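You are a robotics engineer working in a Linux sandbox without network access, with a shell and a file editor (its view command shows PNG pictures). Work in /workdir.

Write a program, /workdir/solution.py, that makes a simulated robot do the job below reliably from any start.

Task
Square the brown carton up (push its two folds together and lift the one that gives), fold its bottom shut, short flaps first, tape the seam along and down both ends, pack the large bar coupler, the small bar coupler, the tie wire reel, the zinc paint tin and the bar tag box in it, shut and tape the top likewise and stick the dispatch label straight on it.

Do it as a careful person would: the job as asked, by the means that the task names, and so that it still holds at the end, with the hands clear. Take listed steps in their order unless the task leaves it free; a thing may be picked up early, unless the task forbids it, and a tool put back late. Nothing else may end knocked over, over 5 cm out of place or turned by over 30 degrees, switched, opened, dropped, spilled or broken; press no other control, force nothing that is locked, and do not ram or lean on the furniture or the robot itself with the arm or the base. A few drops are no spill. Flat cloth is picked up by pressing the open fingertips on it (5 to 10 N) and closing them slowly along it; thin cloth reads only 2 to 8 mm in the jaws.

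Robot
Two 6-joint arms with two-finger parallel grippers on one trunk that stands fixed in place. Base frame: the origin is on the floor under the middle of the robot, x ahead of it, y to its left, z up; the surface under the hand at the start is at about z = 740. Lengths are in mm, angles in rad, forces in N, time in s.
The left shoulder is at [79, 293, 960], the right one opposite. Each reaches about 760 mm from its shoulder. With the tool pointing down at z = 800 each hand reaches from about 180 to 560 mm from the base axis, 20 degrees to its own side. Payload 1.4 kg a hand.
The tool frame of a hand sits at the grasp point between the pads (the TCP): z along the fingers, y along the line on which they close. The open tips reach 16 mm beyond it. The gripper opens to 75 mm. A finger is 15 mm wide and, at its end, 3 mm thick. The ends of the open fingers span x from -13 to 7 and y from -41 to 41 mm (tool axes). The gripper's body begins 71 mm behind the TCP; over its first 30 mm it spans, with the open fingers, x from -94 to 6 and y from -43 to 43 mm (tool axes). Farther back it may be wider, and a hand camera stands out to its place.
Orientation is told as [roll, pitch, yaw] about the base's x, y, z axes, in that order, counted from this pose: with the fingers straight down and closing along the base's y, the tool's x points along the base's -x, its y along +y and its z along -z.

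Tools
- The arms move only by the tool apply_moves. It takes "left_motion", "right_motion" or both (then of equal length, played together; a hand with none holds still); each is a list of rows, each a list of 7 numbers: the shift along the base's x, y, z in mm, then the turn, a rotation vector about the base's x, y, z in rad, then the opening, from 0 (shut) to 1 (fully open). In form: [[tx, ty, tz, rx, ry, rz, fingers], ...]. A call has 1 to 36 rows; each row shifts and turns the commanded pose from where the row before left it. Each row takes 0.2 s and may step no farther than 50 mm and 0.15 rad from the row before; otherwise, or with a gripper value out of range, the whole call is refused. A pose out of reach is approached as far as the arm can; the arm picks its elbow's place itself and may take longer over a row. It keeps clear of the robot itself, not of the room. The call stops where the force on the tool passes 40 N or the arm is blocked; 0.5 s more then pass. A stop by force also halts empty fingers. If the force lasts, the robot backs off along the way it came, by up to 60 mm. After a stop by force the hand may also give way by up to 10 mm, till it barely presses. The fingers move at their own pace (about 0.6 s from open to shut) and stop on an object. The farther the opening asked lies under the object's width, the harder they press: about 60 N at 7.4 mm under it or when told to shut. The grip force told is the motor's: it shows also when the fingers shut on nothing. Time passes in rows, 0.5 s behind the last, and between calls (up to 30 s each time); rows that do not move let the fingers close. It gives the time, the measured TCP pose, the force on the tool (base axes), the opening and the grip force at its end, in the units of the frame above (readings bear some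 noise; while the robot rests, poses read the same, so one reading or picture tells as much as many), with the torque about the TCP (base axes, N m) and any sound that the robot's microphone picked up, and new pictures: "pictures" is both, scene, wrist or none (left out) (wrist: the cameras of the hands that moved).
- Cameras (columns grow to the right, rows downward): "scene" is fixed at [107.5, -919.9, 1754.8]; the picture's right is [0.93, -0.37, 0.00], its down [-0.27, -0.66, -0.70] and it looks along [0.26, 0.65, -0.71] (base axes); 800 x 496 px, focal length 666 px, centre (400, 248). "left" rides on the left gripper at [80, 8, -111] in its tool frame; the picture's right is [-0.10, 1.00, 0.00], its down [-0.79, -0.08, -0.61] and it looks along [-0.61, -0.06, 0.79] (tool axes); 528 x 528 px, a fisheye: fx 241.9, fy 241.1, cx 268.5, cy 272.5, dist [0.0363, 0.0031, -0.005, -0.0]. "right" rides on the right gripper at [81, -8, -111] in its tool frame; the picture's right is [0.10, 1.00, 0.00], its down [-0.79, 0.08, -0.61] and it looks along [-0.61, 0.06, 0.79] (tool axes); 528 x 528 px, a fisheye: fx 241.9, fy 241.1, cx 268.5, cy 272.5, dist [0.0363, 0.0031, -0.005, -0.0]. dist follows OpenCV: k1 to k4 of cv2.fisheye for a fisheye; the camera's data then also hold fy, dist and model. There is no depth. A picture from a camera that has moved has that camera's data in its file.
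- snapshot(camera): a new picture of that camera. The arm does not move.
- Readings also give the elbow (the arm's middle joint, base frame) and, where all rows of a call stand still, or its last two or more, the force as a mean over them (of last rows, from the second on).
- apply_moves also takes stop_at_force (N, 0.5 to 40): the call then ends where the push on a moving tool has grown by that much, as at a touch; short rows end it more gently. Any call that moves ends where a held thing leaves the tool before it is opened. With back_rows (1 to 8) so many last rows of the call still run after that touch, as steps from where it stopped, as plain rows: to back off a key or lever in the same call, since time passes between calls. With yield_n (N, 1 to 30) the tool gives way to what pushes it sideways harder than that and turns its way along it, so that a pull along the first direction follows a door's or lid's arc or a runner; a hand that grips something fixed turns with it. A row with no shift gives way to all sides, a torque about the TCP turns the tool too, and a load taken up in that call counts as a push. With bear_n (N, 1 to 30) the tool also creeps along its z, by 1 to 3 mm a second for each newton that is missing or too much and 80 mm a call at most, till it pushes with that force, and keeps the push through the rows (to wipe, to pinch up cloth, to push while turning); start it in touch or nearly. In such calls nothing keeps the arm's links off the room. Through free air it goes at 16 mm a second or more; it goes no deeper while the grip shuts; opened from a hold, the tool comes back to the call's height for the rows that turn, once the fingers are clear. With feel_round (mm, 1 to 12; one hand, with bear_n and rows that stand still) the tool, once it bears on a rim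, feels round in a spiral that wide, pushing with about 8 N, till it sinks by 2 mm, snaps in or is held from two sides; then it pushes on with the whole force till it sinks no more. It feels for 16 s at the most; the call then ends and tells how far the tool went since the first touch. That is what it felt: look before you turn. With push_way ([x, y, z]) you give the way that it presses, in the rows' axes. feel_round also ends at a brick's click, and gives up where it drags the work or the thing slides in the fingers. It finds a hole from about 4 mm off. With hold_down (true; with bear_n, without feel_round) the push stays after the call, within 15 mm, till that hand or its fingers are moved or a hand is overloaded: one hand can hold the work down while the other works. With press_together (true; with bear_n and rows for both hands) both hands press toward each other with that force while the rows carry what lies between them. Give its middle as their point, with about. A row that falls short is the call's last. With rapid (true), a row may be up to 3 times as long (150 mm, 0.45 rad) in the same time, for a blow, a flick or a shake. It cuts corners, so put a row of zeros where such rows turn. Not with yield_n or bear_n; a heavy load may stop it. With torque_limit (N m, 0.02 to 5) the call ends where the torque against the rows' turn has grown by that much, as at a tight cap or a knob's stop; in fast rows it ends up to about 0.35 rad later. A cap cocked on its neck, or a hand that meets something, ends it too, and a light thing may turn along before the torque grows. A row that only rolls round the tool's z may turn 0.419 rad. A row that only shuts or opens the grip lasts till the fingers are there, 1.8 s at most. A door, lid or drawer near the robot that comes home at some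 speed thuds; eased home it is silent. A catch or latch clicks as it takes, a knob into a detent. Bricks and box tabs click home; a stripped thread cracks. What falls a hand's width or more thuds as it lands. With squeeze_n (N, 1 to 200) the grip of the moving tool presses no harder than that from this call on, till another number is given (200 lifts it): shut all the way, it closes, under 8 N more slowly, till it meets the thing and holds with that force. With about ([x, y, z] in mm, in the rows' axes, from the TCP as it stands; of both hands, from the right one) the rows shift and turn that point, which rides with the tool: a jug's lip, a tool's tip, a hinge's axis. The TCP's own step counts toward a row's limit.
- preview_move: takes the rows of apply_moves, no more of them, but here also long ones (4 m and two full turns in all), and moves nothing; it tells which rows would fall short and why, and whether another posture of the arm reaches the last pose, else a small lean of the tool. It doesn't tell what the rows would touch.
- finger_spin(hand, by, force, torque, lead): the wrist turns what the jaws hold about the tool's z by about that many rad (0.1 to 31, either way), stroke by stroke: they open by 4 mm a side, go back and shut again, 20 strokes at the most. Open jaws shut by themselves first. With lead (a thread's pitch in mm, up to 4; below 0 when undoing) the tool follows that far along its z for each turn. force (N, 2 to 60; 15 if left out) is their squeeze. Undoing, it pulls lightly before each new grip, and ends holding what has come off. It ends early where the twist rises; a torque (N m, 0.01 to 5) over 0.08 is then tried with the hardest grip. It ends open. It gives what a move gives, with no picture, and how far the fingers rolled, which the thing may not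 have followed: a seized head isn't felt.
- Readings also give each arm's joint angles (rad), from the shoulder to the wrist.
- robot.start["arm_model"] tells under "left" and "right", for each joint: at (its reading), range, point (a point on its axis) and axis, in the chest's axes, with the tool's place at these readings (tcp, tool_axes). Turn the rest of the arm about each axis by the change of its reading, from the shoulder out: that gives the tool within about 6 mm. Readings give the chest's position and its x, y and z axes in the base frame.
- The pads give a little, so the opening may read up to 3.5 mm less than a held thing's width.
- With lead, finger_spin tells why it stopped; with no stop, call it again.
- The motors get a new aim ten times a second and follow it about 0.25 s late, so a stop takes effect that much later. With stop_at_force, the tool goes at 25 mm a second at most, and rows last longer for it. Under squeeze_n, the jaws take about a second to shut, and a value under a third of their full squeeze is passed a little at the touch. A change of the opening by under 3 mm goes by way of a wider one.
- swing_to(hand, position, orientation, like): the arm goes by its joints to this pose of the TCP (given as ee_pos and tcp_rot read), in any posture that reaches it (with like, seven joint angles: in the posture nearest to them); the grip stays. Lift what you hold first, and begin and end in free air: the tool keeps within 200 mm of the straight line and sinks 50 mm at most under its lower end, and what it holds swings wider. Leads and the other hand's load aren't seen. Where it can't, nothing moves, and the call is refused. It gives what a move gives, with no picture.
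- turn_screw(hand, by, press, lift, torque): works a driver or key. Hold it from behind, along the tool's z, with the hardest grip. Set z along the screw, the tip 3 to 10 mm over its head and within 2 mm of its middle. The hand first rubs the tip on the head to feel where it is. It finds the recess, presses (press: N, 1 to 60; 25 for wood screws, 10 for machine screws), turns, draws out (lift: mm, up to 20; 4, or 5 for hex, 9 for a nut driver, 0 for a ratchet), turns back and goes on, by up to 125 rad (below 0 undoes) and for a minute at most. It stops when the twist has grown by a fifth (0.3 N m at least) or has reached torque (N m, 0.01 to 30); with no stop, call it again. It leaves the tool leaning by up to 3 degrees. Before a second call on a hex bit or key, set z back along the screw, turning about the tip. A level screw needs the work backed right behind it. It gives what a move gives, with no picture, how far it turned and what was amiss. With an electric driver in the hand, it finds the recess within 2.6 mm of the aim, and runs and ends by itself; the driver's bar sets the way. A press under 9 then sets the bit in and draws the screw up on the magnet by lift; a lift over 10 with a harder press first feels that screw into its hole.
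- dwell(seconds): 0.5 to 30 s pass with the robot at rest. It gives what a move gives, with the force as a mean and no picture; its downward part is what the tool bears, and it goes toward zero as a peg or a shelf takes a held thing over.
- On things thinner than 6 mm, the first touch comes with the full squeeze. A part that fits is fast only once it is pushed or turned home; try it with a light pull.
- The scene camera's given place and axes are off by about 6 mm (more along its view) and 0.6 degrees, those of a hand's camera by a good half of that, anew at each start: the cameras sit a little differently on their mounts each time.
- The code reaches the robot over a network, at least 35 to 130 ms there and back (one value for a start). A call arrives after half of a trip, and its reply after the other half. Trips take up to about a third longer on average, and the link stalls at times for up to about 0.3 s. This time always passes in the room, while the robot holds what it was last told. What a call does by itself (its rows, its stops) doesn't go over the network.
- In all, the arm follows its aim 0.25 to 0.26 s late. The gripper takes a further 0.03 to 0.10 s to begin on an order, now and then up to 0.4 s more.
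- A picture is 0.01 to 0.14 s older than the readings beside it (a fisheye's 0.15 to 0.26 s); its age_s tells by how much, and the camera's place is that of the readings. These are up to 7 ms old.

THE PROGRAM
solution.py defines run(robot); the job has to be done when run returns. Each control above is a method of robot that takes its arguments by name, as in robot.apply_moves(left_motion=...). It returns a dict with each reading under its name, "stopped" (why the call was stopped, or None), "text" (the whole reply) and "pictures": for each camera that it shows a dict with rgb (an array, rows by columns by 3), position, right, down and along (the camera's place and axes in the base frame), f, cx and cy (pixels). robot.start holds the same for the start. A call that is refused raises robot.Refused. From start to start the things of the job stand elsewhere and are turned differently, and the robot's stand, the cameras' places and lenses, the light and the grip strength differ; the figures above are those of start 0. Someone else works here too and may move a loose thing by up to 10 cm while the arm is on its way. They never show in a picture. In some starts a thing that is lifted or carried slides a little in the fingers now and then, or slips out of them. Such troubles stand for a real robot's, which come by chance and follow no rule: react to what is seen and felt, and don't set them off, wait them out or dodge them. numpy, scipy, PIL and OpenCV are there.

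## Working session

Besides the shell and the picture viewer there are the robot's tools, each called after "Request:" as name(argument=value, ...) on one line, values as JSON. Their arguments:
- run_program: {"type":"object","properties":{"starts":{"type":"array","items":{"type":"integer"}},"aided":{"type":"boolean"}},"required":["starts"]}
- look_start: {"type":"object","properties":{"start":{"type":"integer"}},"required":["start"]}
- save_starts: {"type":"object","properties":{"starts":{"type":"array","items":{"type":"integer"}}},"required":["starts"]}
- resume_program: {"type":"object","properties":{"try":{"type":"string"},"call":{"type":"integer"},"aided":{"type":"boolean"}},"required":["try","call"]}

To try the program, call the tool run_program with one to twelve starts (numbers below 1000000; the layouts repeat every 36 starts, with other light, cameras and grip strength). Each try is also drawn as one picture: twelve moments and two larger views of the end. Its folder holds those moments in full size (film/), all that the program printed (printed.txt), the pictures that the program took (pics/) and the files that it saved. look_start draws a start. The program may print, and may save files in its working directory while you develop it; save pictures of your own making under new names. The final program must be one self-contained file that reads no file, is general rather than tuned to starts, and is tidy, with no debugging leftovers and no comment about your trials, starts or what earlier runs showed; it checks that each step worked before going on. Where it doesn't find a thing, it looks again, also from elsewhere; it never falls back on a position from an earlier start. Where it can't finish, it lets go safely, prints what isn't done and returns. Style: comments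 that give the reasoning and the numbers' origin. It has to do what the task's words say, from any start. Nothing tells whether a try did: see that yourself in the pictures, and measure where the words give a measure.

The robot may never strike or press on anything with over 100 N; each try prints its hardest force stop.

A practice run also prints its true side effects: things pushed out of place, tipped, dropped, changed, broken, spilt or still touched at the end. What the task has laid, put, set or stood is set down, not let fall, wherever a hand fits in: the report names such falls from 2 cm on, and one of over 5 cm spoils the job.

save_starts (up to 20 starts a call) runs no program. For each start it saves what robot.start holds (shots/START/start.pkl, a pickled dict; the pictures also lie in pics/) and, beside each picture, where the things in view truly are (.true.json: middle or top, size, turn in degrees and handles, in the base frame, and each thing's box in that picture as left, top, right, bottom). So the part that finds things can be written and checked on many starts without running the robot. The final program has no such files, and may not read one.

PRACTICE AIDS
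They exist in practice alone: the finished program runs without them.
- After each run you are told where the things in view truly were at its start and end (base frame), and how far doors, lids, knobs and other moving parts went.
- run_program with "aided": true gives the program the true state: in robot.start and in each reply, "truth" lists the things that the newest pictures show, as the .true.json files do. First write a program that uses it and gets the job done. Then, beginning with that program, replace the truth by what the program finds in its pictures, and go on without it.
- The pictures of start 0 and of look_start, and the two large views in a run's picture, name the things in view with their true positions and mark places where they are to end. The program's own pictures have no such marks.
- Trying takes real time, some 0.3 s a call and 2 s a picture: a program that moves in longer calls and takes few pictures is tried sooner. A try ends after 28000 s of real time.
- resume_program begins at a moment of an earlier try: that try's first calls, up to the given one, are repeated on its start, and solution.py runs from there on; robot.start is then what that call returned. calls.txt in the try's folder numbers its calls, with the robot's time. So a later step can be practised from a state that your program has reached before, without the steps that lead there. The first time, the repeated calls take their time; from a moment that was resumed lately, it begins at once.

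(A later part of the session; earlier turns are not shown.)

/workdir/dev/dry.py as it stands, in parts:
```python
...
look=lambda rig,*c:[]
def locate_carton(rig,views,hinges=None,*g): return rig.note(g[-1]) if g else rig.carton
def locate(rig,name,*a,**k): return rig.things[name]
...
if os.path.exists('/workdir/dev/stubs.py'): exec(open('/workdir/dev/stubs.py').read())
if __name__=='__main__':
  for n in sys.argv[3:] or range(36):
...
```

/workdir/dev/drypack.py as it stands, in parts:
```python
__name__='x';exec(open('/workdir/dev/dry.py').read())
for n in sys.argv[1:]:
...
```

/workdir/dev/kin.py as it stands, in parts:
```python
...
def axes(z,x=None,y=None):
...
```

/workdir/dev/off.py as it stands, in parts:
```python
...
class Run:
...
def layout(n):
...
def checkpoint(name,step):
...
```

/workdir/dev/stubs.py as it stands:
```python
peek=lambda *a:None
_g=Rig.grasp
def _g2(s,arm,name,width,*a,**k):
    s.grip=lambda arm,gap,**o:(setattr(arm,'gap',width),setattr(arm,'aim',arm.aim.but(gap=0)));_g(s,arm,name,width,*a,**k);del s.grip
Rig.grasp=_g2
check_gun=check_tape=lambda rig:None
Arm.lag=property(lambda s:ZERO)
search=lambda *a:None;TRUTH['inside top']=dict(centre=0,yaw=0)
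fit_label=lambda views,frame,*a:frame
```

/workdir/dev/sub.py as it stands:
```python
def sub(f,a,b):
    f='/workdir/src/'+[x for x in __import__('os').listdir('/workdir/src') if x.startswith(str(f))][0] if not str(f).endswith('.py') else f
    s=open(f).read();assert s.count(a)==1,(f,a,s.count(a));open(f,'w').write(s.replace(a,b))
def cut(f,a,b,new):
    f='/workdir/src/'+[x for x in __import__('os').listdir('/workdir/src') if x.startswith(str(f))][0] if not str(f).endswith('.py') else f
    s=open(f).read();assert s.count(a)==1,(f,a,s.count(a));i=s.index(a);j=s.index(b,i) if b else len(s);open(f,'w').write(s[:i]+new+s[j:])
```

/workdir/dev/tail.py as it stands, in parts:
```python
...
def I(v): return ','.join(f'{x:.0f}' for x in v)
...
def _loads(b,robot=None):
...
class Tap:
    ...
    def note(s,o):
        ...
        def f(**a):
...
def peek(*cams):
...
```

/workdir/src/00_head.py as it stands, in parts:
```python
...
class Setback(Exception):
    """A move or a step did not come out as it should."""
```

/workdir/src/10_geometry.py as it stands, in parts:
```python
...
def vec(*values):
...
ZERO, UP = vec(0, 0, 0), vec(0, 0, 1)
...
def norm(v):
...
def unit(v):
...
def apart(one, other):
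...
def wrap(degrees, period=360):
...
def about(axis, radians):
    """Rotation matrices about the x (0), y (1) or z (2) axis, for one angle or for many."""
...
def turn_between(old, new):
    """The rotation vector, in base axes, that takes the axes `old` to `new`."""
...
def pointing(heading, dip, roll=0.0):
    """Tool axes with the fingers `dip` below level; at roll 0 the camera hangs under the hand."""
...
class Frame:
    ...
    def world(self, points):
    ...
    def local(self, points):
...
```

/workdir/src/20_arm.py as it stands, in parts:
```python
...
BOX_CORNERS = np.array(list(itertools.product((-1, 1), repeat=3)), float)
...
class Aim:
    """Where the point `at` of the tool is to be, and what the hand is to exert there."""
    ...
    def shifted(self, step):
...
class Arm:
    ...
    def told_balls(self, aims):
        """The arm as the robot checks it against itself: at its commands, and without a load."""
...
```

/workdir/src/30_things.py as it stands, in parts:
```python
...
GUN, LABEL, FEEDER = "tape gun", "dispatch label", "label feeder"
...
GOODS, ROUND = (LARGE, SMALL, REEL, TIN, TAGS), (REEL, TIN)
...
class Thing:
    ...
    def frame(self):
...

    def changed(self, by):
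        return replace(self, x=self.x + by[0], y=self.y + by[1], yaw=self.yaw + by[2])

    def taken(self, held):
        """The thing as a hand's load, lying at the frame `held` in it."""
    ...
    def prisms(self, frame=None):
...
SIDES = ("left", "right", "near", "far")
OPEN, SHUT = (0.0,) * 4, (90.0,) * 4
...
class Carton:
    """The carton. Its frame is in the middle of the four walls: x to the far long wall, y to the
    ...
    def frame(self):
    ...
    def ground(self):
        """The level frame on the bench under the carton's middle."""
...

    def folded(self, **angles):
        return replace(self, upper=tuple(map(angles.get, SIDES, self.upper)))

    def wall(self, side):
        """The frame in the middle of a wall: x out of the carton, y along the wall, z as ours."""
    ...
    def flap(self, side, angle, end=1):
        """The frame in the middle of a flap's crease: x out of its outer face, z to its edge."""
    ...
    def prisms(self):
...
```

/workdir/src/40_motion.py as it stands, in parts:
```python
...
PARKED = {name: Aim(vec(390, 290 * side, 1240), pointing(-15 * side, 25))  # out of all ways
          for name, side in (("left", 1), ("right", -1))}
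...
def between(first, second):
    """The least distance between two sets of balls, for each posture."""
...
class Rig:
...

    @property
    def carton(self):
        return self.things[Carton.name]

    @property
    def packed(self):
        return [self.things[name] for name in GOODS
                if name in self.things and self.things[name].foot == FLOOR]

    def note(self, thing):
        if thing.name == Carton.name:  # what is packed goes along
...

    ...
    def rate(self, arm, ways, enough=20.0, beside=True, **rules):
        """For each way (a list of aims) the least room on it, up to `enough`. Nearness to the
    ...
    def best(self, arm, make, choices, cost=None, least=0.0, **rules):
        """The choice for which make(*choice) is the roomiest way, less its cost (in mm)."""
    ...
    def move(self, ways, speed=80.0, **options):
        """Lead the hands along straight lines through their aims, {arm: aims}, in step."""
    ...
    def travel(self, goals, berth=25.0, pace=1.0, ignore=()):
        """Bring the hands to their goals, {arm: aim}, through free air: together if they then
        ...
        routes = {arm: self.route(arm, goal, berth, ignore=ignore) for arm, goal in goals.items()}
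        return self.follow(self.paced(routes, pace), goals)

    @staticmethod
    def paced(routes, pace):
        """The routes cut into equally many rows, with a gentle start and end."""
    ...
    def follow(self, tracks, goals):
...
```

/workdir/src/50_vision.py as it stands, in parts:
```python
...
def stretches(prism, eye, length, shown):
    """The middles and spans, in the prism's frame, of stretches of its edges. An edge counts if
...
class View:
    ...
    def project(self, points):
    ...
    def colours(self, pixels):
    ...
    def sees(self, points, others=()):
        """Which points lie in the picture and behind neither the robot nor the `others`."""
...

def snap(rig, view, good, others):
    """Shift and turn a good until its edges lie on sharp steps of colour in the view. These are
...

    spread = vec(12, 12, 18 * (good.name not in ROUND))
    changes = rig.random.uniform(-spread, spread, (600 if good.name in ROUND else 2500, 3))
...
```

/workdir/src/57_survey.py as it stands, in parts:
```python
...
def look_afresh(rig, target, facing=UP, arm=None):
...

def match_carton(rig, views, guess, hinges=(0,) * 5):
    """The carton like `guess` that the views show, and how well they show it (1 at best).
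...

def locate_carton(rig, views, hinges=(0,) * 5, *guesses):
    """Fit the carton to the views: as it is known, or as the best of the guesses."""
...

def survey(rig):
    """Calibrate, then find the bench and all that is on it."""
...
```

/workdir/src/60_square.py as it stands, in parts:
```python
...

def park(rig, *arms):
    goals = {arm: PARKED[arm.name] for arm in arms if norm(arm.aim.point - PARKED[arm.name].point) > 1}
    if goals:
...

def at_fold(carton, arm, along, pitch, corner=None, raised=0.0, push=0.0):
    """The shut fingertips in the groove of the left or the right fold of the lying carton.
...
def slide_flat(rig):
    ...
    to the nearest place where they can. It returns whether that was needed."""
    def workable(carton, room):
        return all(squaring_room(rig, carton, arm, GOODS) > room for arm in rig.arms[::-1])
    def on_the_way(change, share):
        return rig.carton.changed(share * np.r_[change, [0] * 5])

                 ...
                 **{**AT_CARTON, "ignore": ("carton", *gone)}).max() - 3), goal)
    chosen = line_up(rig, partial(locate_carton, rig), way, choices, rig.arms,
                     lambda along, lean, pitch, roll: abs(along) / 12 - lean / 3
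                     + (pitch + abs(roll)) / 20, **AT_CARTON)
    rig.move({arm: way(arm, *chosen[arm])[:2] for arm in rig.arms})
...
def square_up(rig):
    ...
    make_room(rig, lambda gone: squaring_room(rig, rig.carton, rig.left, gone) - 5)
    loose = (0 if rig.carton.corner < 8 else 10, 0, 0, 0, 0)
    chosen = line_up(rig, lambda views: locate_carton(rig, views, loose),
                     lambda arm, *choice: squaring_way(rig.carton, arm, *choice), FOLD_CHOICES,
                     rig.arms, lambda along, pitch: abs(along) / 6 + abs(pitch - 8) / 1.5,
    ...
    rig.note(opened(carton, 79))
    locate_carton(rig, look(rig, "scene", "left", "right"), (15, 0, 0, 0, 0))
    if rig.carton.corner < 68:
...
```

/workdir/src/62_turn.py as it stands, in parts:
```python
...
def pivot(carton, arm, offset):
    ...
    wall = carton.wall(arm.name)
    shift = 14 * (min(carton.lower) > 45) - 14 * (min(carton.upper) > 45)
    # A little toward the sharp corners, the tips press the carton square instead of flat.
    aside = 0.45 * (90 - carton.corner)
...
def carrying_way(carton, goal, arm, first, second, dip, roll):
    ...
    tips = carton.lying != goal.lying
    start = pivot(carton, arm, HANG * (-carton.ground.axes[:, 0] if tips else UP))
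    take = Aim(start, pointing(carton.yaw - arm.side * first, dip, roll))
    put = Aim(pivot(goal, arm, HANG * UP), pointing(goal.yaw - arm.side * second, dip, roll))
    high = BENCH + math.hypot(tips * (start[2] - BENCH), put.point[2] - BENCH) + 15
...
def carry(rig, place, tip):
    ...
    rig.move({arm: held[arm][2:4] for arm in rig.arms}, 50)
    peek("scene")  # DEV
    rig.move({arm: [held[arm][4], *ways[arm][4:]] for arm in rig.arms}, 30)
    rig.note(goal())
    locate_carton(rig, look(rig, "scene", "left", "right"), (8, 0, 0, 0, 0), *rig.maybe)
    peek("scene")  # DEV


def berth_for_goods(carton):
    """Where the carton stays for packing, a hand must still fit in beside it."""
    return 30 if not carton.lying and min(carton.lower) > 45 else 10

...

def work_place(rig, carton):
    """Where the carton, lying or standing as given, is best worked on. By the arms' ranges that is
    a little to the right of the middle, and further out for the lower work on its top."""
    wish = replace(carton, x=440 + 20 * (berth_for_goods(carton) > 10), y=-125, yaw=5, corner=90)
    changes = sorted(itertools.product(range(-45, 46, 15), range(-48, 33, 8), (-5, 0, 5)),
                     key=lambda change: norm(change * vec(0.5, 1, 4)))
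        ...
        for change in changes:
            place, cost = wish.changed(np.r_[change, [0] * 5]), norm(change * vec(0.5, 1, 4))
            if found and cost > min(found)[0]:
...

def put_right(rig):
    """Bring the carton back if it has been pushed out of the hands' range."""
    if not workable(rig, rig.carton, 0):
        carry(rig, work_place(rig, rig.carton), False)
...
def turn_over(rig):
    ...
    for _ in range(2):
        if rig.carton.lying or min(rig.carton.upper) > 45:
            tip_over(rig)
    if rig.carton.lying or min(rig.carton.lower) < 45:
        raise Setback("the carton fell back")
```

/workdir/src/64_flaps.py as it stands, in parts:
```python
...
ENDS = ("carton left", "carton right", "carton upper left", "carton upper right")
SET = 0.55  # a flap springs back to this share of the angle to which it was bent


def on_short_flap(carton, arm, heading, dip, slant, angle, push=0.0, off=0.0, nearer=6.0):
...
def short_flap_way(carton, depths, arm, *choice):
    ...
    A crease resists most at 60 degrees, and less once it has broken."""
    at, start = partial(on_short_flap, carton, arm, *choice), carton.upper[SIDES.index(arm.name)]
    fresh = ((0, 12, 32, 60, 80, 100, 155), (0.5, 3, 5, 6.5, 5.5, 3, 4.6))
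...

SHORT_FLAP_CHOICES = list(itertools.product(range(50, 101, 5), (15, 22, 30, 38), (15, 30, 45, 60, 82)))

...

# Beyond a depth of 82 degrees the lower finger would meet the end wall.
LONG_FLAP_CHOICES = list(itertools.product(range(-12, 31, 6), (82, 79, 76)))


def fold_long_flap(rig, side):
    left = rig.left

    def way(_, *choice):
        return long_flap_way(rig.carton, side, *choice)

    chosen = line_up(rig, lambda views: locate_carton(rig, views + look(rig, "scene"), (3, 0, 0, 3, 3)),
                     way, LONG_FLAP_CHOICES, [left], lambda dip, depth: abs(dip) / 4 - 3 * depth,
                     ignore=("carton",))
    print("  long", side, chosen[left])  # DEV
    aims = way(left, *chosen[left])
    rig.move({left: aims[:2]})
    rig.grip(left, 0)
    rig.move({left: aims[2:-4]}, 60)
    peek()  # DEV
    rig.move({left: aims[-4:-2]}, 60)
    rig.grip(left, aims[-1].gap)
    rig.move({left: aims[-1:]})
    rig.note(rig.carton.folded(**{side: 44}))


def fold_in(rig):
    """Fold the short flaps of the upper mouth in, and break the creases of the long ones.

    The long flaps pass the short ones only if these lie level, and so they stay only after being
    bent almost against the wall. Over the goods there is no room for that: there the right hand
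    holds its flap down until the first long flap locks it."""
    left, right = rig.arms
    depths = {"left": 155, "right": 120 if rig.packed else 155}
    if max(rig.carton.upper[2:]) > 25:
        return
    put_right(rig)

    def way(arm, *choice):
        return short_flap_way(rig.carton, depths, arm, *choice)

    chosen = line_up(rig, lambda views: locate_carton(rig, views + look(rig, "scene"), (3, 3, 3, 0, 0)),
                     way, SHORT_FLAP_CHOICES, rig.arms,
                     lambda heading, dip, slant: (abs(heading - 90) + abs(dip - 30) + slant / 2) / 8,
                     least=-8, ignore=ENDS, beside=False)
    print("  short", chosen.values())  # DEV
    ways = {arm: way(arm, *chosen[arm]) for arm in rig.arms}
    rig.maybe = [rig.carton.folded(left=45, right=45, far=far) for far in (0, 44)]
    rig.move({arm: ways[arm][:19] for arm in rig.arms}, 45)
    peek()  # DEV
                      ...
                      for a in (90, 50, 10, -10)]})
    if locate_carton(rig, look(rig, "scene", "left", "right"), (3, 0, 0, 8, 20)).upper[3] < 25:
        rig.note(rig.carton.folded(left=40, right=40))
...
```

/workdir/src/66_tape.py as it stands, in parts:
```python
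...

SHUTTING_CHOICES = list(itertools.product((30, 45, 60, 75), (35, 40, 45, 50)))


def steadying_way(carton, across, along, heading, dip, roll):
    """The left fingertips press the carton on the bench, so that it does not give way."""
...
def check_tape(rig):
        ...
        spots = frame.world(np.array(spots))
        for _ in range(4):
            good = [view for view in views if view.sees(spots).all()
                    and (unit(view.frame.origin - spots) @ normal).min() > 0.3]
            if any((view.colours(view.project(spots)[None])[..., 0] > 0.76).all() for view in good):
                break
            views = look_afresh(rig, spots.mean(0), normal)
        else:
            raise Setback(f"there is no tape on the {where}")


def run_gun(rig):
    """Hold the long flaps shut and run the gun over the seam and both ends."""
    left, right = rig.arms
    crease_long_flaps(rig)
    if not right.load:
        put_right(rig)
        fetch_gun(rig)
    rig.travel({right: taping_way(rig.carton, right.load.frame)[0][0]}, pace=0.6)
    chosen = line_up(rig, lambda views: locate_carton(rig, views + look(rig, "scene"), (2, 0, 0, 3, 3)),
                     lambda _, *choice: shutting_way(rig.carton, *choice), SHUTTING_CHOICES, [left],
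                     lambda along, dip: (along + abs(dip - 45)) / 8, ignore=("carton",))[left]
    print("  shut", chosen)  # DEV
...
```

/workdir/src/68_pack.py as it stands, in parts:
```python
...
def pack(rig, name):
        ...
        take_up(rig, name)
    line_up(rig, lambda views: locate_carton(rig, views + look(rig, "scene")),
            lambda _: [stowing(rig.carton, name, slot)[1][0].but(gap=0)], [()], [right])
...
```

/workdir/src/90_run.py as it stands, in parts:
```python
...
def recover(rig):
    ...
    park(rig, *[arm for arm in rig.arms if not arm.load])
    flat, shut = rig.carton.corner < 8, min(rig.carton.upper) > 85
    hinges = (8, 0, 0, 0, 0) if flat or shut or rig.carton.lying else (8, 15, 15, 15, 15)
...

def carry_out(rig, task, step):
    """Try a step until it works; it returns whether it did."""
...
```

```bash
cd /workdir; cat > tmp/t.py <<'EOF'
exec(open('/workdir/dev/off.py').read())
for n in range(36):
    rig=layout(n);g=rig.things[GUN];f=rig.things[FEEDER];c=rig.carton;b=rig.bench
    rig.note(Carton(440,-125,5,False,90))
    r=rig.rate(rig.right,[gun_way(g,s) for s, in SKEWS],ignore=(GUN,),touch=('bench',))
    ok=[s[0] for s,v in zip(SKEWS,r) if v>4]
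    cs=b.frame.world(BOX_CORNERS*b.extent)[::2,:2]
    print(n,'carton',I([c.x,c.y,c.yaw]),'gun',I([g.x,g.y,g.yaw]),'skew',ok and (ok[0],ok[-1]),'feeder',I([f.x,f.y,wrap(f.yaw-180)]),'bench',I(cs[0]),I(cs[1]))
EOF
python3 tmp/t.py
```

```text
0 carton 419,-208,5 gun 417,-553,10 skew (20, 36) feeder 566,149,-22 bench 272,-796 272,428
1 carton 360,-230,0 gun 313,-608,10 skew (4, 54) feeder 524,66,1 bench 170,-1030 154,371
2 carton 410,-230,0 gun 370,-599,10 skew (12, 38) feeder 583,73,-1 bench 224,-844 224,380
3 carton 360,-124,-32 gun 321,-500,10 skew (18, 60) feeder 546,167,-5 bench 203,-1006 157,475
4 carton 460,-230,0 gun 421,-601,10 skew (16, 22) feeder 631,70,0 bench 284,-1108 271,378
5 carton 410,-230,0 gun 366,-605,10 skew (10, 38) feeder 575,70,0 bench 218,-850 208,380
6 carton 499,-155,23 gun 471,-501,10 skew (28, 30) feeder 723,178,-9 bench 330,-757 314,476
7 carton 404,-277,-8 gun 424,-602,9 skew (16, 20) feeder 649,62,-1 bench 280,-860 280,380
8 carton 184,-435,-53 gun -143,-560,-35 skew (-12, 60) feeder 436,-224,-43 bench -176,-388 448,236
9 carton 462,-251,19 gun 473,-601,10 skew [] feeder 651,132,13 bench 333,-845 318,372
10 carton 410,-180,0 gun 376,-551,10 skew (16, 50) feeder 583,122,1 bench 231,-793 221,427
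11 carton 362,-119,1 gun 375,-444,10 skew (28, 60) feeder 581,220,0 bench 221,-685 192,539
12 carton 461,-284,31 gun 410,-597,9 skew (16, 26) feeder 637,30,-23 bench 262,-829 275,382
13 carton 502,-107,-11 gun 474,-451,10 skew (34, 38) feeder 681,220,0 bench 320,-684 320,532
14 carton 371,-125,-2 gun 366,-451,10 skew (28, 60) feeder 560,197,-36 bench 224,-730 215,530
15 carton 484,-218,-5 gun 474,-547,10 skew [] feeder 684,125,0 bench 332,-785 324,436
16 carton 510,-230,0 gun 476,-604,10 skew [] feeder 688,68,-0 bench 337,-850 327,380
17 carton 415,-123,0 gun 417,-508,10 skew (24, 48) feeder 633,165,4 bench 272,-772 272,468
18 carton 199,-382,-45 gun -87,-626,-34 skew (-14, 60) feeder 531,-290,-45 bench -355,-705 483,185
19 carton 465,-176,15 gun 430,-505,10 skew (26, 44) feeder 611,180,-11 bench 290,-747 278,486
20 carton 451,-108,31 gun 417,-448,9 skew (32, 60) feeder 618,247,-9 bench 272,-684 272,532
21 carton 460,-230,0 gun 421,-600,10 skew (16, 22) feeder 631,70,0 bench 280,-843 269,378
22 carton 383,-212,-6 gun 367,-554,10 skew (16, 52) feeder 568,99,-32 bench 224,-786 213,426
23 carton 411,-188,-18 gun 363,-549,10 skew (16, 56) feeder 578,115,-11 bench 237,-903 191,427
24 carton 477,-223,21 gun 462,-542,10 skew (24, 24) feeder 718,142,-29 bench 312,-764 312,444
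25 carton 435,-231,-18 gun 424,-606,10 skew (14, 20) feeder 662,112,-4 bench 285,-855 265,374
26 carton 466,-262,29 gun 420,-600,10 skew (16, 22) feeder 636,113,5 bench 280,-820 280,380
27 carton 510,-80,0 gun 468,-450,11 skew (32, 40) feeder 679,212,-13 bench 320,-684 320,532
28 carton 510,-230,0 gun 469,-601,10 skew [] feeder 681,71,-0 bench 328,-836 328,380
29 carton 561,-289,22 gun 478,-601,10 skew [] feeder 612,12,-4 bench 336,-828 327,380
30 carton 440,-278,-2 gun 420,-601,9 skew (16, 22) feeder 673,70,-13 bench 280,-836 280,380
31 carton 534,-91,16 gun 424,-455,10 skew (30, 56) feeder 616,244,3 bench 305,-814 220,504
32 carton 392,-138,32 gun 364,-497,9 skew (22, 60) feeder 574,205,1 bench 216,-732 216,476
33 carton 337,-151,7 gun 374,-510,10 skew (22, 60) feeder 581,154,-21 bench 235,-760 214,473
34 carton 460,-80,0 gun 431,-454,10 skew (30, 54) feeder 631,220,0 bench 294,-711 263,524
35 carton 458,-87,6 gun 427,-449,10 skew (32, 56) feeder 630,230,-1 bench 280,-681 272,529
```

```bash
cd /workdir
cat > tmp/e.py <<'EOF'
exec(open('/workdir/dev/sub.py').read())
cut(50,'def snap(','    spread = vec(12, 12, 18','''def edge_points(view, prism, length, shown):
    """Five points on each stretch of the prism's edges (see stretches)."""
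    centres, spans = stretches(prism, prism.frame.local(view.frame.origin), length, shown)
    return prism.frame.world(centres[:, None] + np.linspace(-0.4, 0.4, 5)[:, None] * spans[:, None])


def sharpness(view, points, aside=0.0):
    """From 0 to 1, how plain a step of colour lies on each stretch, or so many pixels aside of it.
    Averaged along a stretch, even steel on the grey bench stands out of the grain."""
    pixels = view.project(points)
    across = unit(pixels[..., 4:, :] - pixels[..., :1, :])[..., ::-1] * vec(1, -1)
    # These weights answer to a step but not to the even slope of a shadow.
    steps = sum(weight * view.colours((pixels + (aside + offset) * across).reshape(len(points), -1, 2))
                for offset, weight in ((-3.6, 0.5), (-1.2, -1.5), (1.2, 1.5), (3.6, -0.5)))
    return 1 - 1 / (1 + (norm(steps.reshape(points.shape).mean(-2)) / 0.06) ** 1.5)


def snap(rig, view, good, others):
    """Shift and turn a good until its edges lie on steps of colour in the view. It returns how
    plain the steps are and the change of x, y and yaw."""
    middle, edges = good.frame.origin, edge_points(view, good.prisms()[0], 14, np.logical_or)
    points = edges[view.sees(edges, others).all(1)] - middle
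    if len(points) < 0.55 * len(edges):
        return 0.0, ZERO

    def merits(changes):
        return sharpness(view, middle + points @ about(2, -np.radians(changes[:, None, 2]))
                         + changes[:, None, None] * vec(1, 1, 0)).mean(1)

''')
sub(57,'''def locate_carton(''','''def measure_flap(views, carton, side, angles):
    """The carton with one upper flap at that one of the angles at which its free edges show best."""
    name = f"carton upper {side} flap"
    others = [prism for prism in carton.prisms() if prism.name != name]
    flaps = [prism for angle in angles for prism in carton.folded(**{side: angle}).prisms()
             if prism.name == name]
    merits = -np.minimum(np.abs(angles - carton.upper[SIDES.index(side)]) / 15, 1)
    for view in views:
        edges = [edge_points(view, flap, 20, np.not_equal) for flap in flaps]
        owners, edges = np.repeat(range(len(edges)), [len(each) for each in edges]), np.vstack(edges)
        free = norm(carton.flap(side, 0).local(edges[:, 2])[:, ::2]) > 25
        seen = free & view.sees(edges[:, ::4], others).all(1)
        if seen.any():
            merits += np.max([np.bincount(owners[seen], sharpness(view, edges[seen], aside) - 0.5,
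                                          len(angles)) for aside in (-1.5, 0, 1.5)], 0)
    return carton.folded(**{side: float(angles[gaussian_filter1d(merits, 0.8).argmax()])})


def locate_carton(''')
EOF
python3 tmp/e.py
cat > dev/flaps.py <<'EOF'
exec(open('/workdir/dev/off.py').read())
def groups(name):
    r=Run(name);M=r.meta;i=0
    while i<len(M):
        j=i+1
        while j<len(M) and M[j]['call']==M[j-1]['call']+1 and M[j]['camera'] not in [m['camera'] for m in M[i:j]]: j+=1
        if j-i>=2 and j<len(M):
            rig=r.rig(j);c0=_loads(M[i]['rig']).things.get('carton');c=rig.things.get('carton')
            if c and c0 and not c.lying and not c0.lying and apart(c,c0)<60:
                T=M[j-1]['truth'];w='top' if min(c.lower)>45 else 'bottom'
                ns=['left','right']+(['back','front'] if w=='top' else ['front','back'])
                yield r,i,j,rig,[T[f'{n} {w} flap']['now'] for n in ns]
        i=j
if __name__=='__main__':
  E=[]
  for name in sys.argv[1:]:
    for r,i,j,rig,t in groups(name):
        views=[r.view(k) for k in range(i,j)];c=replace(rig.carton,upper=(90,90,20,20))
        for side in ('near','far','left','right','near','far'): c=measure_flap(views,c,side,np.arange(-20,91 if side in SIDES[2:] else 111,2))
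        e=np.array(c.upper)-t;E.append(e)
        if np.abs(e[2:]).max()>7 or np.abs(e[:2]).max()>20: print(name,i,r.meta[i]['call'],''.join(v.camera[0] for v in views),I(t),'->',I(c.upper))
  print(len(E),np.median(E,0),np.percentile(np.abs(E),[50,80],axis=0))
EOF
time python3 dev/flaps.py 080_start0 080_start1 080_start3 080_start4
```

```text
080_start0 41 76 ls 86,98,-1,-1 -> 86,0,-4,-2
080_start0 48 91 ls 86,88,-1,41 -> 32,90,-4,42
080_start0 66 130 lrs 89,89,76,73 -> 110,86,76,76
080_start1 42 90 ls 98,102,-2,-2 -> -10,16,-4,-4
080_start1 49 105 ls 87,94,-1,41 -> 62,88,-4,40
080_start1 60 162 rs 90,90,90,90 -> -8,18,18,18
080_start1 63 166 rs 90,90,90,90 -> 80,106,86,72
080_start1 65 169 ls 90,90,90,90 -> 104,80,-20,68
080_start1 103 293 ls 1,1,1,1 -> 2,96,0,2
080_start1 109 322 rs 1,1,1,1 -> 0,78,4,0
080_start1 111 328 rs 1,1,1,1 -> 0,92,4,0
080_start1 117 338 lrs 152,112,1,1 -> 2,110,2,-2
080_start1 123 351 lrs 87,68,1,1 -> -12,68,0,-2
080_start1 155 432 ls 93,88,53,29 -> 62,-18,-6,10
080_start1 157 435 ls 93,88,53,29 -> 66,-12,38,12
080_start1 159 438 ls 93,88,53,29 -> 84,-10,-8,28
080_start1 163 444 ls 93,88,53,29 -> 50,78,90,-20
080_start1 165 446 lrs 93,88,53,29 -> 50,80,88,-20
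080_start1 168 454 slr 93,88,53,29 -> 42,80,90,22
080_start1 171 458 ls 93,88,53,29 -> 52,80,70,88
080_start1 173 461 ls 93,88,53,29 -> -20,80,90,-8
080_start1 175 464 ls 93,88,53,29 -> 52,72,90,-8
080_start1 177 467 ls 93,88,53,29 -> 60,80,90,-18
080_start1 179 469 lrs 93,88,53,29 -> 60,78,90,-10
080_start3 53 101 ls 87,101,-1,-1 -> 34,-4,-4,-2
080_start3 60 116 ls 87,88,-1,41 -> 82,8,-4,42
080_start3 72 145 lsr 88,88,42,41 -> 90,64,42,42
080_start3 75 177 rs 90,90,90,90 -> 90,4,20,4
080_start3 78 181 rs 90,90,90,90 -> 76,110,12,76
080_start3 80 184 ls 90,90,90,90 -> 110,84,88,74
080_start3 82 187 ls 90,90,90,90 -> -8,80,44,58
080_start3 131 359 rs 1,1,1,0 -> 86,2,2,0
080_start3 142 389 slr 91,84,1,38 -> 84,84,0,58
080_start3 168 467 rs 90,90,90,90 -> 90,90,20,20
080_start3 173 474 ls 90,90,90,90 -> 98,100,64,32
080_start3 175 477 ls 90,90,90,90 -> 22,18,32,66
080_start3 179 487 ls 90,90,90,90 -> 0,-20,62,50
080_start3 181 490 rs 90,90,90,90 -> 88,90,22,36
080_start3 183 496 rs 90,90,90,90 -> 66,86,88,78
080_start3 185 502 ls 90,90,90,90 -> 48,84,86,38
080_start4 42 92 ls 104,106,-2,-2 -> 86,-2,-4,-4
080_start4 60 158 rs 90,90,90,90 -> 18,-2,32,16
080_start4 63 162 rs 90,90,90,90 -> 18,110,40,62
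080_start4 65 165 ls 90,90,90,90 -> 104,74,62,60
080_start4 83 213 rs 1,2,1,1 -> 90,2,2,0
080_start4 85 220 rs 1,2,1,1 -> 92,2,2,0
080_start4 96 260 rs 1,2,1,1 -> 62,2,2,0
080_start4 98 266 rs 1,2,1,1 -> 62,2,2,0
080_start4 107 309 rs 1,2,1,1 -> 90,2,2,2
080_start4 109 315 rs 1,2,1,1 -> 60,2,2,2
080_start4 188 481 ls 88,86,42,36 -> 6,90,40,34
080_start4 209 513 ls 88,86,42,36 -> 86,88,86,38
080_start4 216 527 ls 88,86,42,36 -> 86,90,88,36
080_start4 219 536 slr 88,86,41,28 -> 2,90,0,24
080_start4 222 540 ls 88,86,41,28 -> 2,2,6,26
080_start4 224 543 ls 88,86,41,28 -> 80,88,10,18
080_start4 226 546 ls 88,86,41,28 -> 78,88,12,20
080_start4 228 549 ls 88,86,41,28 -> 80,90,10,22
170 [-0.6  0.5 -0.6 -0.7] [[ 2.2  2.4  1.7  1.3]
 [21.5  8.6  4.5  4.2]]
real	2m18.453s
user	2m10.642s
sys	0m7.159s
```

```bash
cd /workdir; cat > tmp/e.py <<'EOF'
exec(open('/workdir/dev/sub.py').read())
cut(30,'''    def changed(self, by):
        """The carton with x''','    def folded','''    @property
    def taped(self):
        return SHUT in (self.upper, self.lower)

    def changed(self, by):
        """The carton with x, y, yaw and, if given, its corner changed by so much."""
        return replace(self, x=self.x + by[0], y=self.y + by[1], yaw=self.yaw + by[2],
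                       corner=max(self.corner + sum(by[3:]), 1))

''')
cut(57,'def match_carton(','def survey(','''def measure_flap(views, carton, side):
    """The carton with a long flap at the angle at which its free edges show best."""
    name, angles = f"carton upper {side} flap", np.arange(-20, 80, 2)
    others = [prism for prism in carton.prisms() if prism.name != name]
    flaps = [prism for angle in angles for prism in carton.folded(**{side: angle}).prisms()
             if prism.name == name]
    merits = -np.minimum(np.abs(angles - carton.upper[SIDES.index(side)]) / 15, 2)
    for view in views:
        edges = [edge_points(view, flap, 20, np.not_equal) for flap in flaps]
        owners, edges = np.repeat(range(len(edges)), [len(each) for each in edges]), np.vstack(edges)
        free = norm(carton.flap(side, 0).local(edges[:, 2])[:, ::2]) > 25
        seen = free & view.sees(edges[:, ::4], others).all(1)
        if seen.any():
            merits += np.max([np.bincount(owners[seen], sharpness(view, edges[seen], aside) - 0.5,
                                          len(angles)) for aside in (-1.5, 0, 1.5)], 0)
    return carton.folded(**{side: float(angles[gaussian_filter1d(merits, 0.8).argmax()])})


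def match_carton(rig, views, guess):
    """The carton like `guess` that the views show, and how well they show it (1 at best)."""
    others = [prism for name, thing in rig.things.items() if name in (GUN, FEEDER)
              for prism in thing.prisms()]
    screens = [Shadowgraph(view, guess.frame.origin, others) for view in views]
    plate = np.array([(0, 1, 1), (0, -1, 1), (0, -1, -1), (0, 1, -1)])

    def shadows(carton):
        plates = np.array([prism.frame.world(plate * prism.extent) for prism in carton.prisms()])
        return [(screen.shadow(plates), screen.card) for screen in screens]

    def merit(change):
        return sum(2 * (shadow & card).sum() - shadow.sum()
                   for shadow, card in shadows(guess.changed(change))) - 8 * norm(change / spread) ** 2

    # Keep the best of many random changes and draw new ones around them, ever nearer.
    stiff = guess.taped or guess.corner < 8
    spread = vec(45, 45, 15, 1e-3 if stiff else 12 if guess.lying else 5)
    best = [(merit(0 * spread), 0 * spread)]
    for width in np.geomspace(1, 0.08, 10):
        tries = [best[i % len(best)][1] + rig.random.normal(0, width * spread) for i in range(32)]
        best = sorted(best + [(merit(x), x) for x in tries], key=lambda pair: -pair[0])[:4]
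    carton = guess.changed(best[0][1])
    for sides in [(), SIDES[2:]][:1 + (not guess.lying and guess.upper != SHUT)]:
        for side in sides:
            carton = measure_flap(views, carton, side)
        result = fit(views, lambda x: carton.changed(x).prisms(), spread / 5, 10, others=others)
        carton = carton.changed(result.x)
    both = either = 0
    for shadow, card in shadows(carton):
        near = cv2.dilate(shadow.astype(np.uint8), np.ones((13, 13))) > 0
        both, either = both + (shadow & card).sum(), either + (shadow | card & near).sum()
    print(f"  match {both / max(either, 200):.2f} {result.support:.2f} {result.count}", I([carton.x, carton.y, carton.yaw, carton.corner, *carton.upper[2:]]))  # DEV
    return carton, min(both / max(either, 200), result.support)


def locate_carton(rig, views, *guesses):
    """Fit the carton to the hands' views and the scene: as it is known, or as one of the guesses."""
    views, guesses = views + look(rig, "scene"), [rig.carton, *guesses]
    for turn in (0, 35, -35, 0):
        carton, quality = max((match_carton(rig, views, guess) for guess in guesses),
                              key=lambda pair: pair[1])
        if quality > 0.7:
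            return rig.note(carton)
        if quality > 0.45:
            rig.note(carton)
        guesses.append(carton.changed((0, 0, turn)))
        views = look_afresh(rig, rig.carton.frame.origin)
    raise Setback("the carton does not look as it should")


''')
cut(60,'''    for _ in range(4):
        chosen = {arm: rig.best''','def park','''    for _ in range(4):
        chosen = {arm: rig.best(arm, partial(way, arm), choices(arm) if callable(choices) else choices,
                                cost, **rules) for arm in arms}
        rig.travel({arm: way(arm, *chosen[arm])[0] for arm in arms})
        before = {arm: arm.aim for arm in rig.arms}
        relook(look(rig, *[arm.name for arm in arms]))
        strayed = [arm for arm in rig.arms if arm.aim is not before[arm]]  # for a second look
        park(rig, *[arm for arm in strayed if arm not in arms])
        starts = {arm: way(arm, *chosen[arm])[0] for arm in arms}
        if all(norm(aim.point - before[arm].point) < 12
               and norm(turn_between(aim.axes, before[arm].axes)) < 0.15 for arm, aim in starts.items()):
            rig.travel({arm: starts[arm] for arm in arms if arm in strayed})
            return chosen
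    raise Setback("the thing does not stay in its place")


''')
cut(60,'    goals = {arm: PARKED','def at_fold','''    rig.travel({arm: PARKED[arm.name] for arm in arms
                if norm(arm.aim.point - PARKED[arm.name].point) > 1})


''')
sub(40,'''        return self.follow(self.paced(routes, pace), goals)

''','''        return self.follow(self.paced(routes, pace), goals) if goals else None

''')
sub(60,'share * np.r_[change, [0] * 5]','share * vec(*change)')
sub(60,'''    loose = (0 if rig.carton.corner < 8 else 10, 0, 0, 0, 0)
    chosen = line_up(rig, lambda views: locate_carton(rig, views, loose),
''','''    chosen = line_up(rig, partial(locate_carton, rig),
''')
sub(60,'locate_carton(rig, look(rig, "scene", "left", "right"), (15, 0, 0, 0, 0))','locate_carton(rig, look(rig, "left", "right"), opened(carton, 35))')
sub(62,'''    locate_carton(rig, look(rig, "scene", "left", "right"), (8, 0, 0, 0, 0), *rig.maybe)
    peek("scene")  # DEV
''','''    locate_carton(rig, look(rig, "left", "right"), rig.maybe[0])
''')
sub(62,'''    peek("scene")  # DEV
''','')
sub(62,'wish.changed(np.r_[change, [0] * 5])','wish.changed(change)')
sub(62,'''    shift = 14 * (min(carton.lower) > 45) - 14 * (min(carton.upper) > 45)
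''','''    shift = 14 * (carton.lower == SHUT) - 14 * (carton.upper == SHUT)
''')
sub(62,'''    start = pivot(carton, arm, HANG * (-carton.ground.axes[:, 0] if tips else UP))
''','''    hang = HANG if tips else 18  # with the flaps folded in, there is no card higher up
    start = pivot(carton, arm, hang * (-carton.ground.axes[:, 0] if tips else UP))
''')
sub(62,'pivot(goal, arm, HANG * UP)','pivot(goal, arm, hang * UP)')
sub(62,'not carton.lying and min(carton.lower) > 45','not carton.lying and carton.lower == SHUT')
sub(62,'rig.carton.lying or min(rig.carton.upper) > 45','rig.carton.lying or rig.carton.upper == SHUT')
sub(62,'rig.carton.lying or min(rig.carton.lower) < 45','rig.carton.lying or rig.carton.lower != SHUT')
# flaps
cut(64,'    at, start = partial(on_short_flap','SHORT_FLAP_CHOICES =','''    at = partial(on_short_flap, carton, arm, *choice)
    pushes = (0, 12, 32, 60, 80, 100, 155), (0.5, 3, 5, 6.5, 5.5, 3, 4.6)
    angles = np.r_[np.linspace(0, 100, 11), np.linspace(100, depths[arm.name], 8)[1:]]
    return ([at(0, off=25)] + [at(a, np.interp(a, *pushes)) for a in angles]
            + [at(a, (a - SET * angles[-1]) / 20) for a in angles[:9:-2][1:]]
            + [at(100, 1), at(100, 1, nearer=30)])


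''')
cut(64,'# Beyond a depth of 82','    print("  long"','''# Beyond a depth of 82 degrees the lower finger would meet the end wall.
LONG_FLAP_CHOICES = list(itertools.product(range(-12, 25, 6), (82, 79, 76, 70, 64, 58)))


def flattening_way(carton, side, along, dip):
    """The left hand's shut fingertips press a long flap, which already leans in, down flat."""
    def at(angle, push=0.0, off=0.0):
        flap = carton.flap(side, angle)
        return Aim(flap(6 + off, along if side == "far" else -along, LEVER),
                   pointing(carton.yaw - 90, dip), force=-push * unit(flap.axes[:, 0] + UP))
    start = carton.upper[SIDES.index(side)]
    return [at(start, off=25).shifted(40 * UP), at(start, off=14),
            *map(at, np.linspace(start, 90, 8), np.linspace(1, 7, 8)), at(70, 2), at(48, off=30)]


FLATTENING_CHOICES = list(itertools.product((30, 45, 60, 75), (35, 40, 45, 50)))


def flattening_cost(along, dip):
    return (along + abs(dip - 45)) / 8


def flatten_long_flap(rig, side):
    def way(_, *choice):
        return flattening_way(rig.carton, side, *choice)

    chosen = line_up(rig, partial(locate_carton, rig), way, FLATTENING_CHOICES, [rig.left],
                     flattening_cost, ignore=("carton",))
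    rig.move({rig.left: way(rig.left, *chosen[rig.left])}, 60)
    rig.note(rig.carton.folded(**{side: 90 * SET}))


def fold_long_flap(rig, side):
    left = rig.left

    def way(_, *choice):
        return long_flap_way(rig.carton, side, *choice)

    chosen = line_up(rig, partial(locate_carton, rig), way, LONG_FLAP_CHOICES, [left],
                     lambda dip, depth: abs(dip) / 2 - 2 * depth,
                     ignore=(*ENDS, f"carton {side}", f"carton upper {side}"))
''')
sub(64,'''    rig.note(rig.carton.folded(**{side: 44}))
''','''    rig.note(rig.carton.folded(**{side: SET * chosen[left][1] - 4}))
''')
sub(64,'''lambda views: locate_carton(rig, views + look(rig, "scene"), (3, 3, 3, 0, 0)),
                     way,''','''partial(locate_carton, rig), way,''')
sub(64,'''    if max(rig.carton.upper[2:]) > 25:
        return
    put_right(rig)
''','''    if max(rig.carton.upper[2:]) > PASSED:
        return
    put_right(rig, FOLDING)
''')
sub(64,'''    rig.maybe = [rig.carton.folded(left=45, right=45, far=far) for far in (0, 44)]
''','''    rig.maybe = [rig.carton.folded(left=90, right=90)]
''')
cut(64,'    if locate_carton(rig, look(rig, "scene", "left", "right"), (3, 0, 0, 8, 20))',None,'''    if locate_carton(rig, look(rig, "left", "right")).upper[3] < PASSED:
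        rig.note(rig.carton.folded(left=0, right=0))
        raise Setback("the long flap has not passed the short ones")


def crease_long_flaps(rig):
    """Bend the long flaps until they stay so low that one open hand spans the gap between them.
    Bending one shoves the short flaps against the other, which may raise that again."""
    for _ in range(6):
        peek()  # DEV
        angle, side = min(zip(rig.carton.upper[2:], SIDES[2:]))
        if angle > 37 and sum(rig.carton.upper[2:]) > 79:
            return
        (flatten_long_flap if angle > PASSED else fold_long_flap)(rig, side)
        locate_carton(rig, look(rig, "left", "right"))
    raise Setback("the long flaps keep springing back")
''')
sub(64,'''to which it was bent
''','''to which it was bent
PASSED = 17.0  # a long flap that rests further in than this lies over the short ones
''')
sub(66,'''SHUTTING_CHOICES = list(itertools.product((30, 45, 60, 75), (35, 40, 45, 50)))


''','')
sub(66,'''lambda views: locate_carton(rig, views + look(rig, "scene"), (2, 0, 0, 3, 3)),
                     lambda _, *choice: shutting_way(rig.carton, *choice), SHUTTING_CHOICES, [left],
                     lambda along, dip: (along + abs(dip - 45)) / 8,''','''partial(locate_carton, rig),
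                     lambda _, *choice: shutting_way(rig.carton, *choice), FLATTENING_CHOICES, [left],
                     flattening_cost,''')
sub(66,'put_right(rig)','put_right(rig, TAPING)')
sub(68,'put_right(rig)','put_right(rig, FOLDING, TAPING)')
for n in (68,70): sub(n,'lambda views: locate_carton(rig, views + look(rig, "scene"))','partial(locate_carton, rig)')
cut(90,'    flat, shut = rig.carton.corner','def carry_out','''    locate_carton(rig, look(rig, "left", "right"), *rig.maybe)


''')
sub('/workdir/dev/dry.py','def locate_carton(rig,views,hinges=None,*g): return rig.note(g[-1]) if g else rig.carton','def locate_carton(rig,views,*g): return rig.carton')
EOF
python3 tmp/e.py; cat > tmp/t.py <<'EOF'
exec(open('/workdir/dev/off.py').read())
rig=layout(0);rig.things.pop(FEEDER)
def parts(c):
    taper=copy.copy(rig.right);taper.load=Thing(GUN,0,0,0).taken(GUN_IN_HAND);R=dict(ignore=('carton',GUN,*GOODS),beside=False);d={'left':155,'right':155 if c.lower==OPEN else 120}
    rig.note(c)
    o=[*rig.rate(taper,list(taping_way(c,GUN_IN_HAND)),**R)]
    o=[min(o[:3]),min(o[3:])]+[rig.rate(rig.left,[long_flap_way(c,s,dip,79) for dip in (-6,0,6,12)],**R).max() for s in SIDES[2:]]
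    o+=[rig.rate(a,[short_flap_way(c,d,a,*ch)[::2] for ch in SHORT_FLAP_CHOICES[::3]],ignore=(*ENDS,GUN,*GOODS),beside=False).max() for a in rig.arms]
    return I(np.maximum(o,-99))
for lower in (OPEN,SHUT):
  for yaw in (-5,0,5,12):
    print(lower[0],yaw,' | '.join(parts(Carton(x,y,yaw,False,90,OPEN,lower)) for x,y in ((410,-125),(440,-100),(440,-125),(440,-155),(480,-125))))
EOF
python3 tmp/t.py
```

```text
0.0 -5 20,-99,13,20,20,20 | 20,-99,6,20,20,20 | 20,-99,12,20,18,20 | 20,-99,19,20,-99,18 | 20,-99,9,12,-99,19
0.0 0 20,9,20,20,20,18 | 20,-99,16,20,20,19 | 20,-99,20,20,20,18 | 20,20,20,20,11,16 | 20,-99,20,20,-99,17
0.0 5 20,11,20,20,20,16 | 20,-99,20,20,20,17 | 20,19,20,20,20,16 | 20,20,20,20,16,15 | 20,10,20,20,7,16
0.0 12 20,-2,20,17,20,14 | 20,5,20,20,20,15 | 20,5,20,20,20,14 | 20,4,20,20,20,12 | 20,20,20,20,15,9
90.0 -5 5,-99,10,8,20,20 | 13,-99,6,14,20,20 | 14,-99,11,16,20,20 | 14,14,14,20,20,20 | 14,-99,9,18,12,20
90.0 0 13,18,18,-99,20,20 | 13,-99,11,6,20,20 | 14,12,16,9,20,20 | 14,20,20,13,20,20 | 16,-99,14,20,18,20
90.0 5 14,18,20,-99,20,20 | 15,13,20,-99,20,20 | 15,20,20,-99,20,20 | 16,20,20,6,20,20 | 19,19,20,14,20,20
90.0 12 16,7,17,-99,20,20 | 18,15,20,-99,20,20 | 19,14,20,-99,20,20 | 20,14,20,-99,20,20 | 20,20,20,5,20,20
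```

```bash
cd /workdir; cat > tmp/e.py <<'EOF'
exec(open('/workdir/dev/sub.py').read())
cut(62,'def workable(','def work_place','''def workable(rig, carton, room, folding=True):
    """Whether the hands have so much room to fold and tape the carton where it stands."""
    carton, taper = replace(carton, corner=90, upper=OPEN), copy.copy(rig.right)
    taper.load, depths = Thing(GUN, 0, 0, 0).taken(GUN_IN_HAND), {"left": 155, "right": 135}
    tasks = [(taper, [sum(taping_way(carton, GUN_IN_HAND), [])])]
    if folding:
        tasks += [(rig.left, [long_flap_way(carton, side, dip, 79 - 15 * carton.taped)[::2]
                              for dip in (-6, 6, 18)]) for side in SIDES[2:]]
        tasks += [(arm, [short_flap_way(carton, depths, arm, *choice)[::3]])
                  for arm, choice in zip(rig.arms, ((85, 30, 82), (60, 22, 15)))]
    return all(rig.rate(arm, ways, ignore=("carton", GUN, *GOODS), beside=False).max() > room
               for arm, ways in tasks)


''')
sub(62,'y=-125, yaw=5, corner=90)','y=-137, yaw=6, corner=90)')
sub(62,'range(-48, 33, 8), (-5, 0, 5))','range(-40, 41, 8), (-4, 0, 4))')
sub(62,'''def put_right(rig):''','''def put_right(rig, folding=True):''')
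sub(62,'workable(rig, rig.carton, 0)','workable(rig, rig.carton, 0, folding)')
sub(64,'put_right(rig, FOLDING)','put_right(rig)')
sub(66,'put_right(rig, TAPING)','put_right(rig, folding=False)')
sub(68,'put_right(rig, FOLDING, TAPING)','put_right(rig)')
sub(60,'''        chosen = {arm: rig.best(arm, partial(way, arm), choices(arm) if callable(choices) else choices,
                                cost, **rules) for arm in arms}
''','''        chosen, beside = {}, len(arms) == 1
        for arm in arms[::-1]:
            chosen[arm] = rig.best(arm, partial(way, arm), choices(arm) if callable(choices) else choices,
                                   cost, **{"beside": beside, **rules})
            beside = way(arm, *chosen[arm])[::2]
''')
sub(64,'least=-8, ignore=ENDS, beside=False)','least=-10, ignore=ENDS)')
EOF
python3 tmp/e.py; cat > tmp/t.py <<'EOF'
exec(open('/workdir/dev/off.py').read())
for run,ch in (('080_start1',((90,30,45),(75,38,15))),('080_start1',((100,38,60),(80,30,15))),('080_start4',((100,30,82),(75,30,15)))):
    rig=checkpoint(run,11);d={'left':155,'right':120}
    w=[short_flap_way(rig.carton,d,a,*c) for a,c in zip(rig.arms,ch)]
    b=[a.told_balls(x) for a,x in zip(rig.arms,w)]
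    print(I(between(*b)[8:]),'| all',I(between(b[0],np.vstack(b[1]))[8::3]))
EOF
python3 tmp/t.py; grep -h "short dict" runs/080_*/out.txt
```

```text
100,74,40,17,10,1,-6,2,11,22,28,3,-10,1,9,9 | all 61,13,-8,-1,-15,7
86,65,48,41,34,28,23,14,11,22,28,3,14,24,33,33 | all 43,37,17,-1,9,31
101,80,63,60,64,64,60,57,56,53,49,46,52,58,54,55 | all 62,57,55,47,46,53
  short dict_values([(100, 22, 82), (70, 30, 15)])
  short dict_values([(100, 22, 82), (70, 30, 15)])
  short dict_values([(90, 30, 45), (75, 38, 15)])
  short dict_values([(100, 38, 60), (80, 30, 15)])
  short dict_values([(95, 30, 82), (75, 30, 15)])
  short dict_values([(95, 30, 60), (80, 30, 15)])
  short dict_values([(100, 22, 82), (70, 30, 15)])
  short dict_values([(100, 30, 82), (75, 30, 15)])
```

```bash
cd /workdir; cat > tmp/t.py <<'EOF'
exec(open('/workdir/dev/off.py').read())
rig=layout(4);rig.note(Carton(460,-137,6,False,90,OPEN,SHUT))
xs=range(220,520,40);ys=range(-40,260,40)
for name in GOODS:
    turn,slot=SLOTS[name];grips=[(turn,slot[3]-60),(turn,slot[3])][turn==0:]
    rows=[]
    for x in xs:
        s=''
        for y in ys:
            pl=[Thing(name,x,y,a) for a in range(0,180,180 if name in ROUND else 15)]
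            r=np.max([fetching_room(rig,rig.right,pl,g,GOODS) for g in grips],0)
            l=np.max([fetching_room(rig,rig.left,pl,g,GOODS) for g in list(all_grips(name))[::2]],0)
            s+=' .' if r.max()<9 else '%2d'%((r>9)&(l>2)).sum()
        rows.append(s)
    print(name[:5],' | '.join(rows))
for n in (0,4,12,25,30,5):
    rig=layout(n);print(n,[I([t.x,t.y]) for t in map(rig.things.get,GOODS)],I(rig.bench.frame.world(BOX_CORNERS*rig.bench.extent)[0]))
EOF
python3 tmp/t.py
```

```text
large  . . . . . . . . |  2 3 4 4 4 3 3 2 |  . 1 5 7 9 7 5 . |  . . 2 910 9 3 . |  . . . 8 6 6 . . |  . . . 5 5 . . . |  . . . 3 . . . . |  . . . . . . . .
small  . . . . . . . . |  3 5 4 4 4 . . . |  . 4 81112 1 . . |  . . 610 3 . . . |  . . 1 4 . . . . |  . . . . . . . . |  . . . . . . . . |  . . . . . . . .
tie w  0 1 1 1 1 1 1 . |  1 1 1 1 1 1 1 . |  1 1 1 1 1 1 . . |  . . 1 1 1 1 . . |  . . 1 1 1 1 . . |  . . 1 1 1 . . . |  . . . . . . . . |  . . . . . . . .
zinc   0 1 1 1 1 1 1 . |  1 1 1 1 1 1 1 . |  1 1 1 1 1 1 1 . |  . . 1 1 1 1 . . |  . . 1 1 1 . . . |  . . 1 1 1 . . . |  . . . . . . . . |  . . . . . . . .
bar t  . . . . . . . . |  3 3 3 3 3 3 . . |  . 1 7 710 . . . |  . . 21012 . . . |  . . . 7 . . . . |  . . . . . . . . |  . . . . . . . . |  . . . . . . . .
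0 ['316,50', '349,333', '401,97', '352,212', '441,320'] 272,-796,240
4 ['297,89', '340,220', '488,22', '362,138', '444,137'] 284,-1108,240
12 ['507,86', '515,177', '338,209', '373,125', '627,271'] 262,-829,240
25 ['312,76', '373,93', '507,42', '386,228', '495,199'] 285,-855,240
30 ['346,283', '326,168', '412,61', '527,118', '453,240'] 280,-836,240
5 ['305,55', '471,259', '402,46', '314,213', '495,185'] 218,-850,240
```

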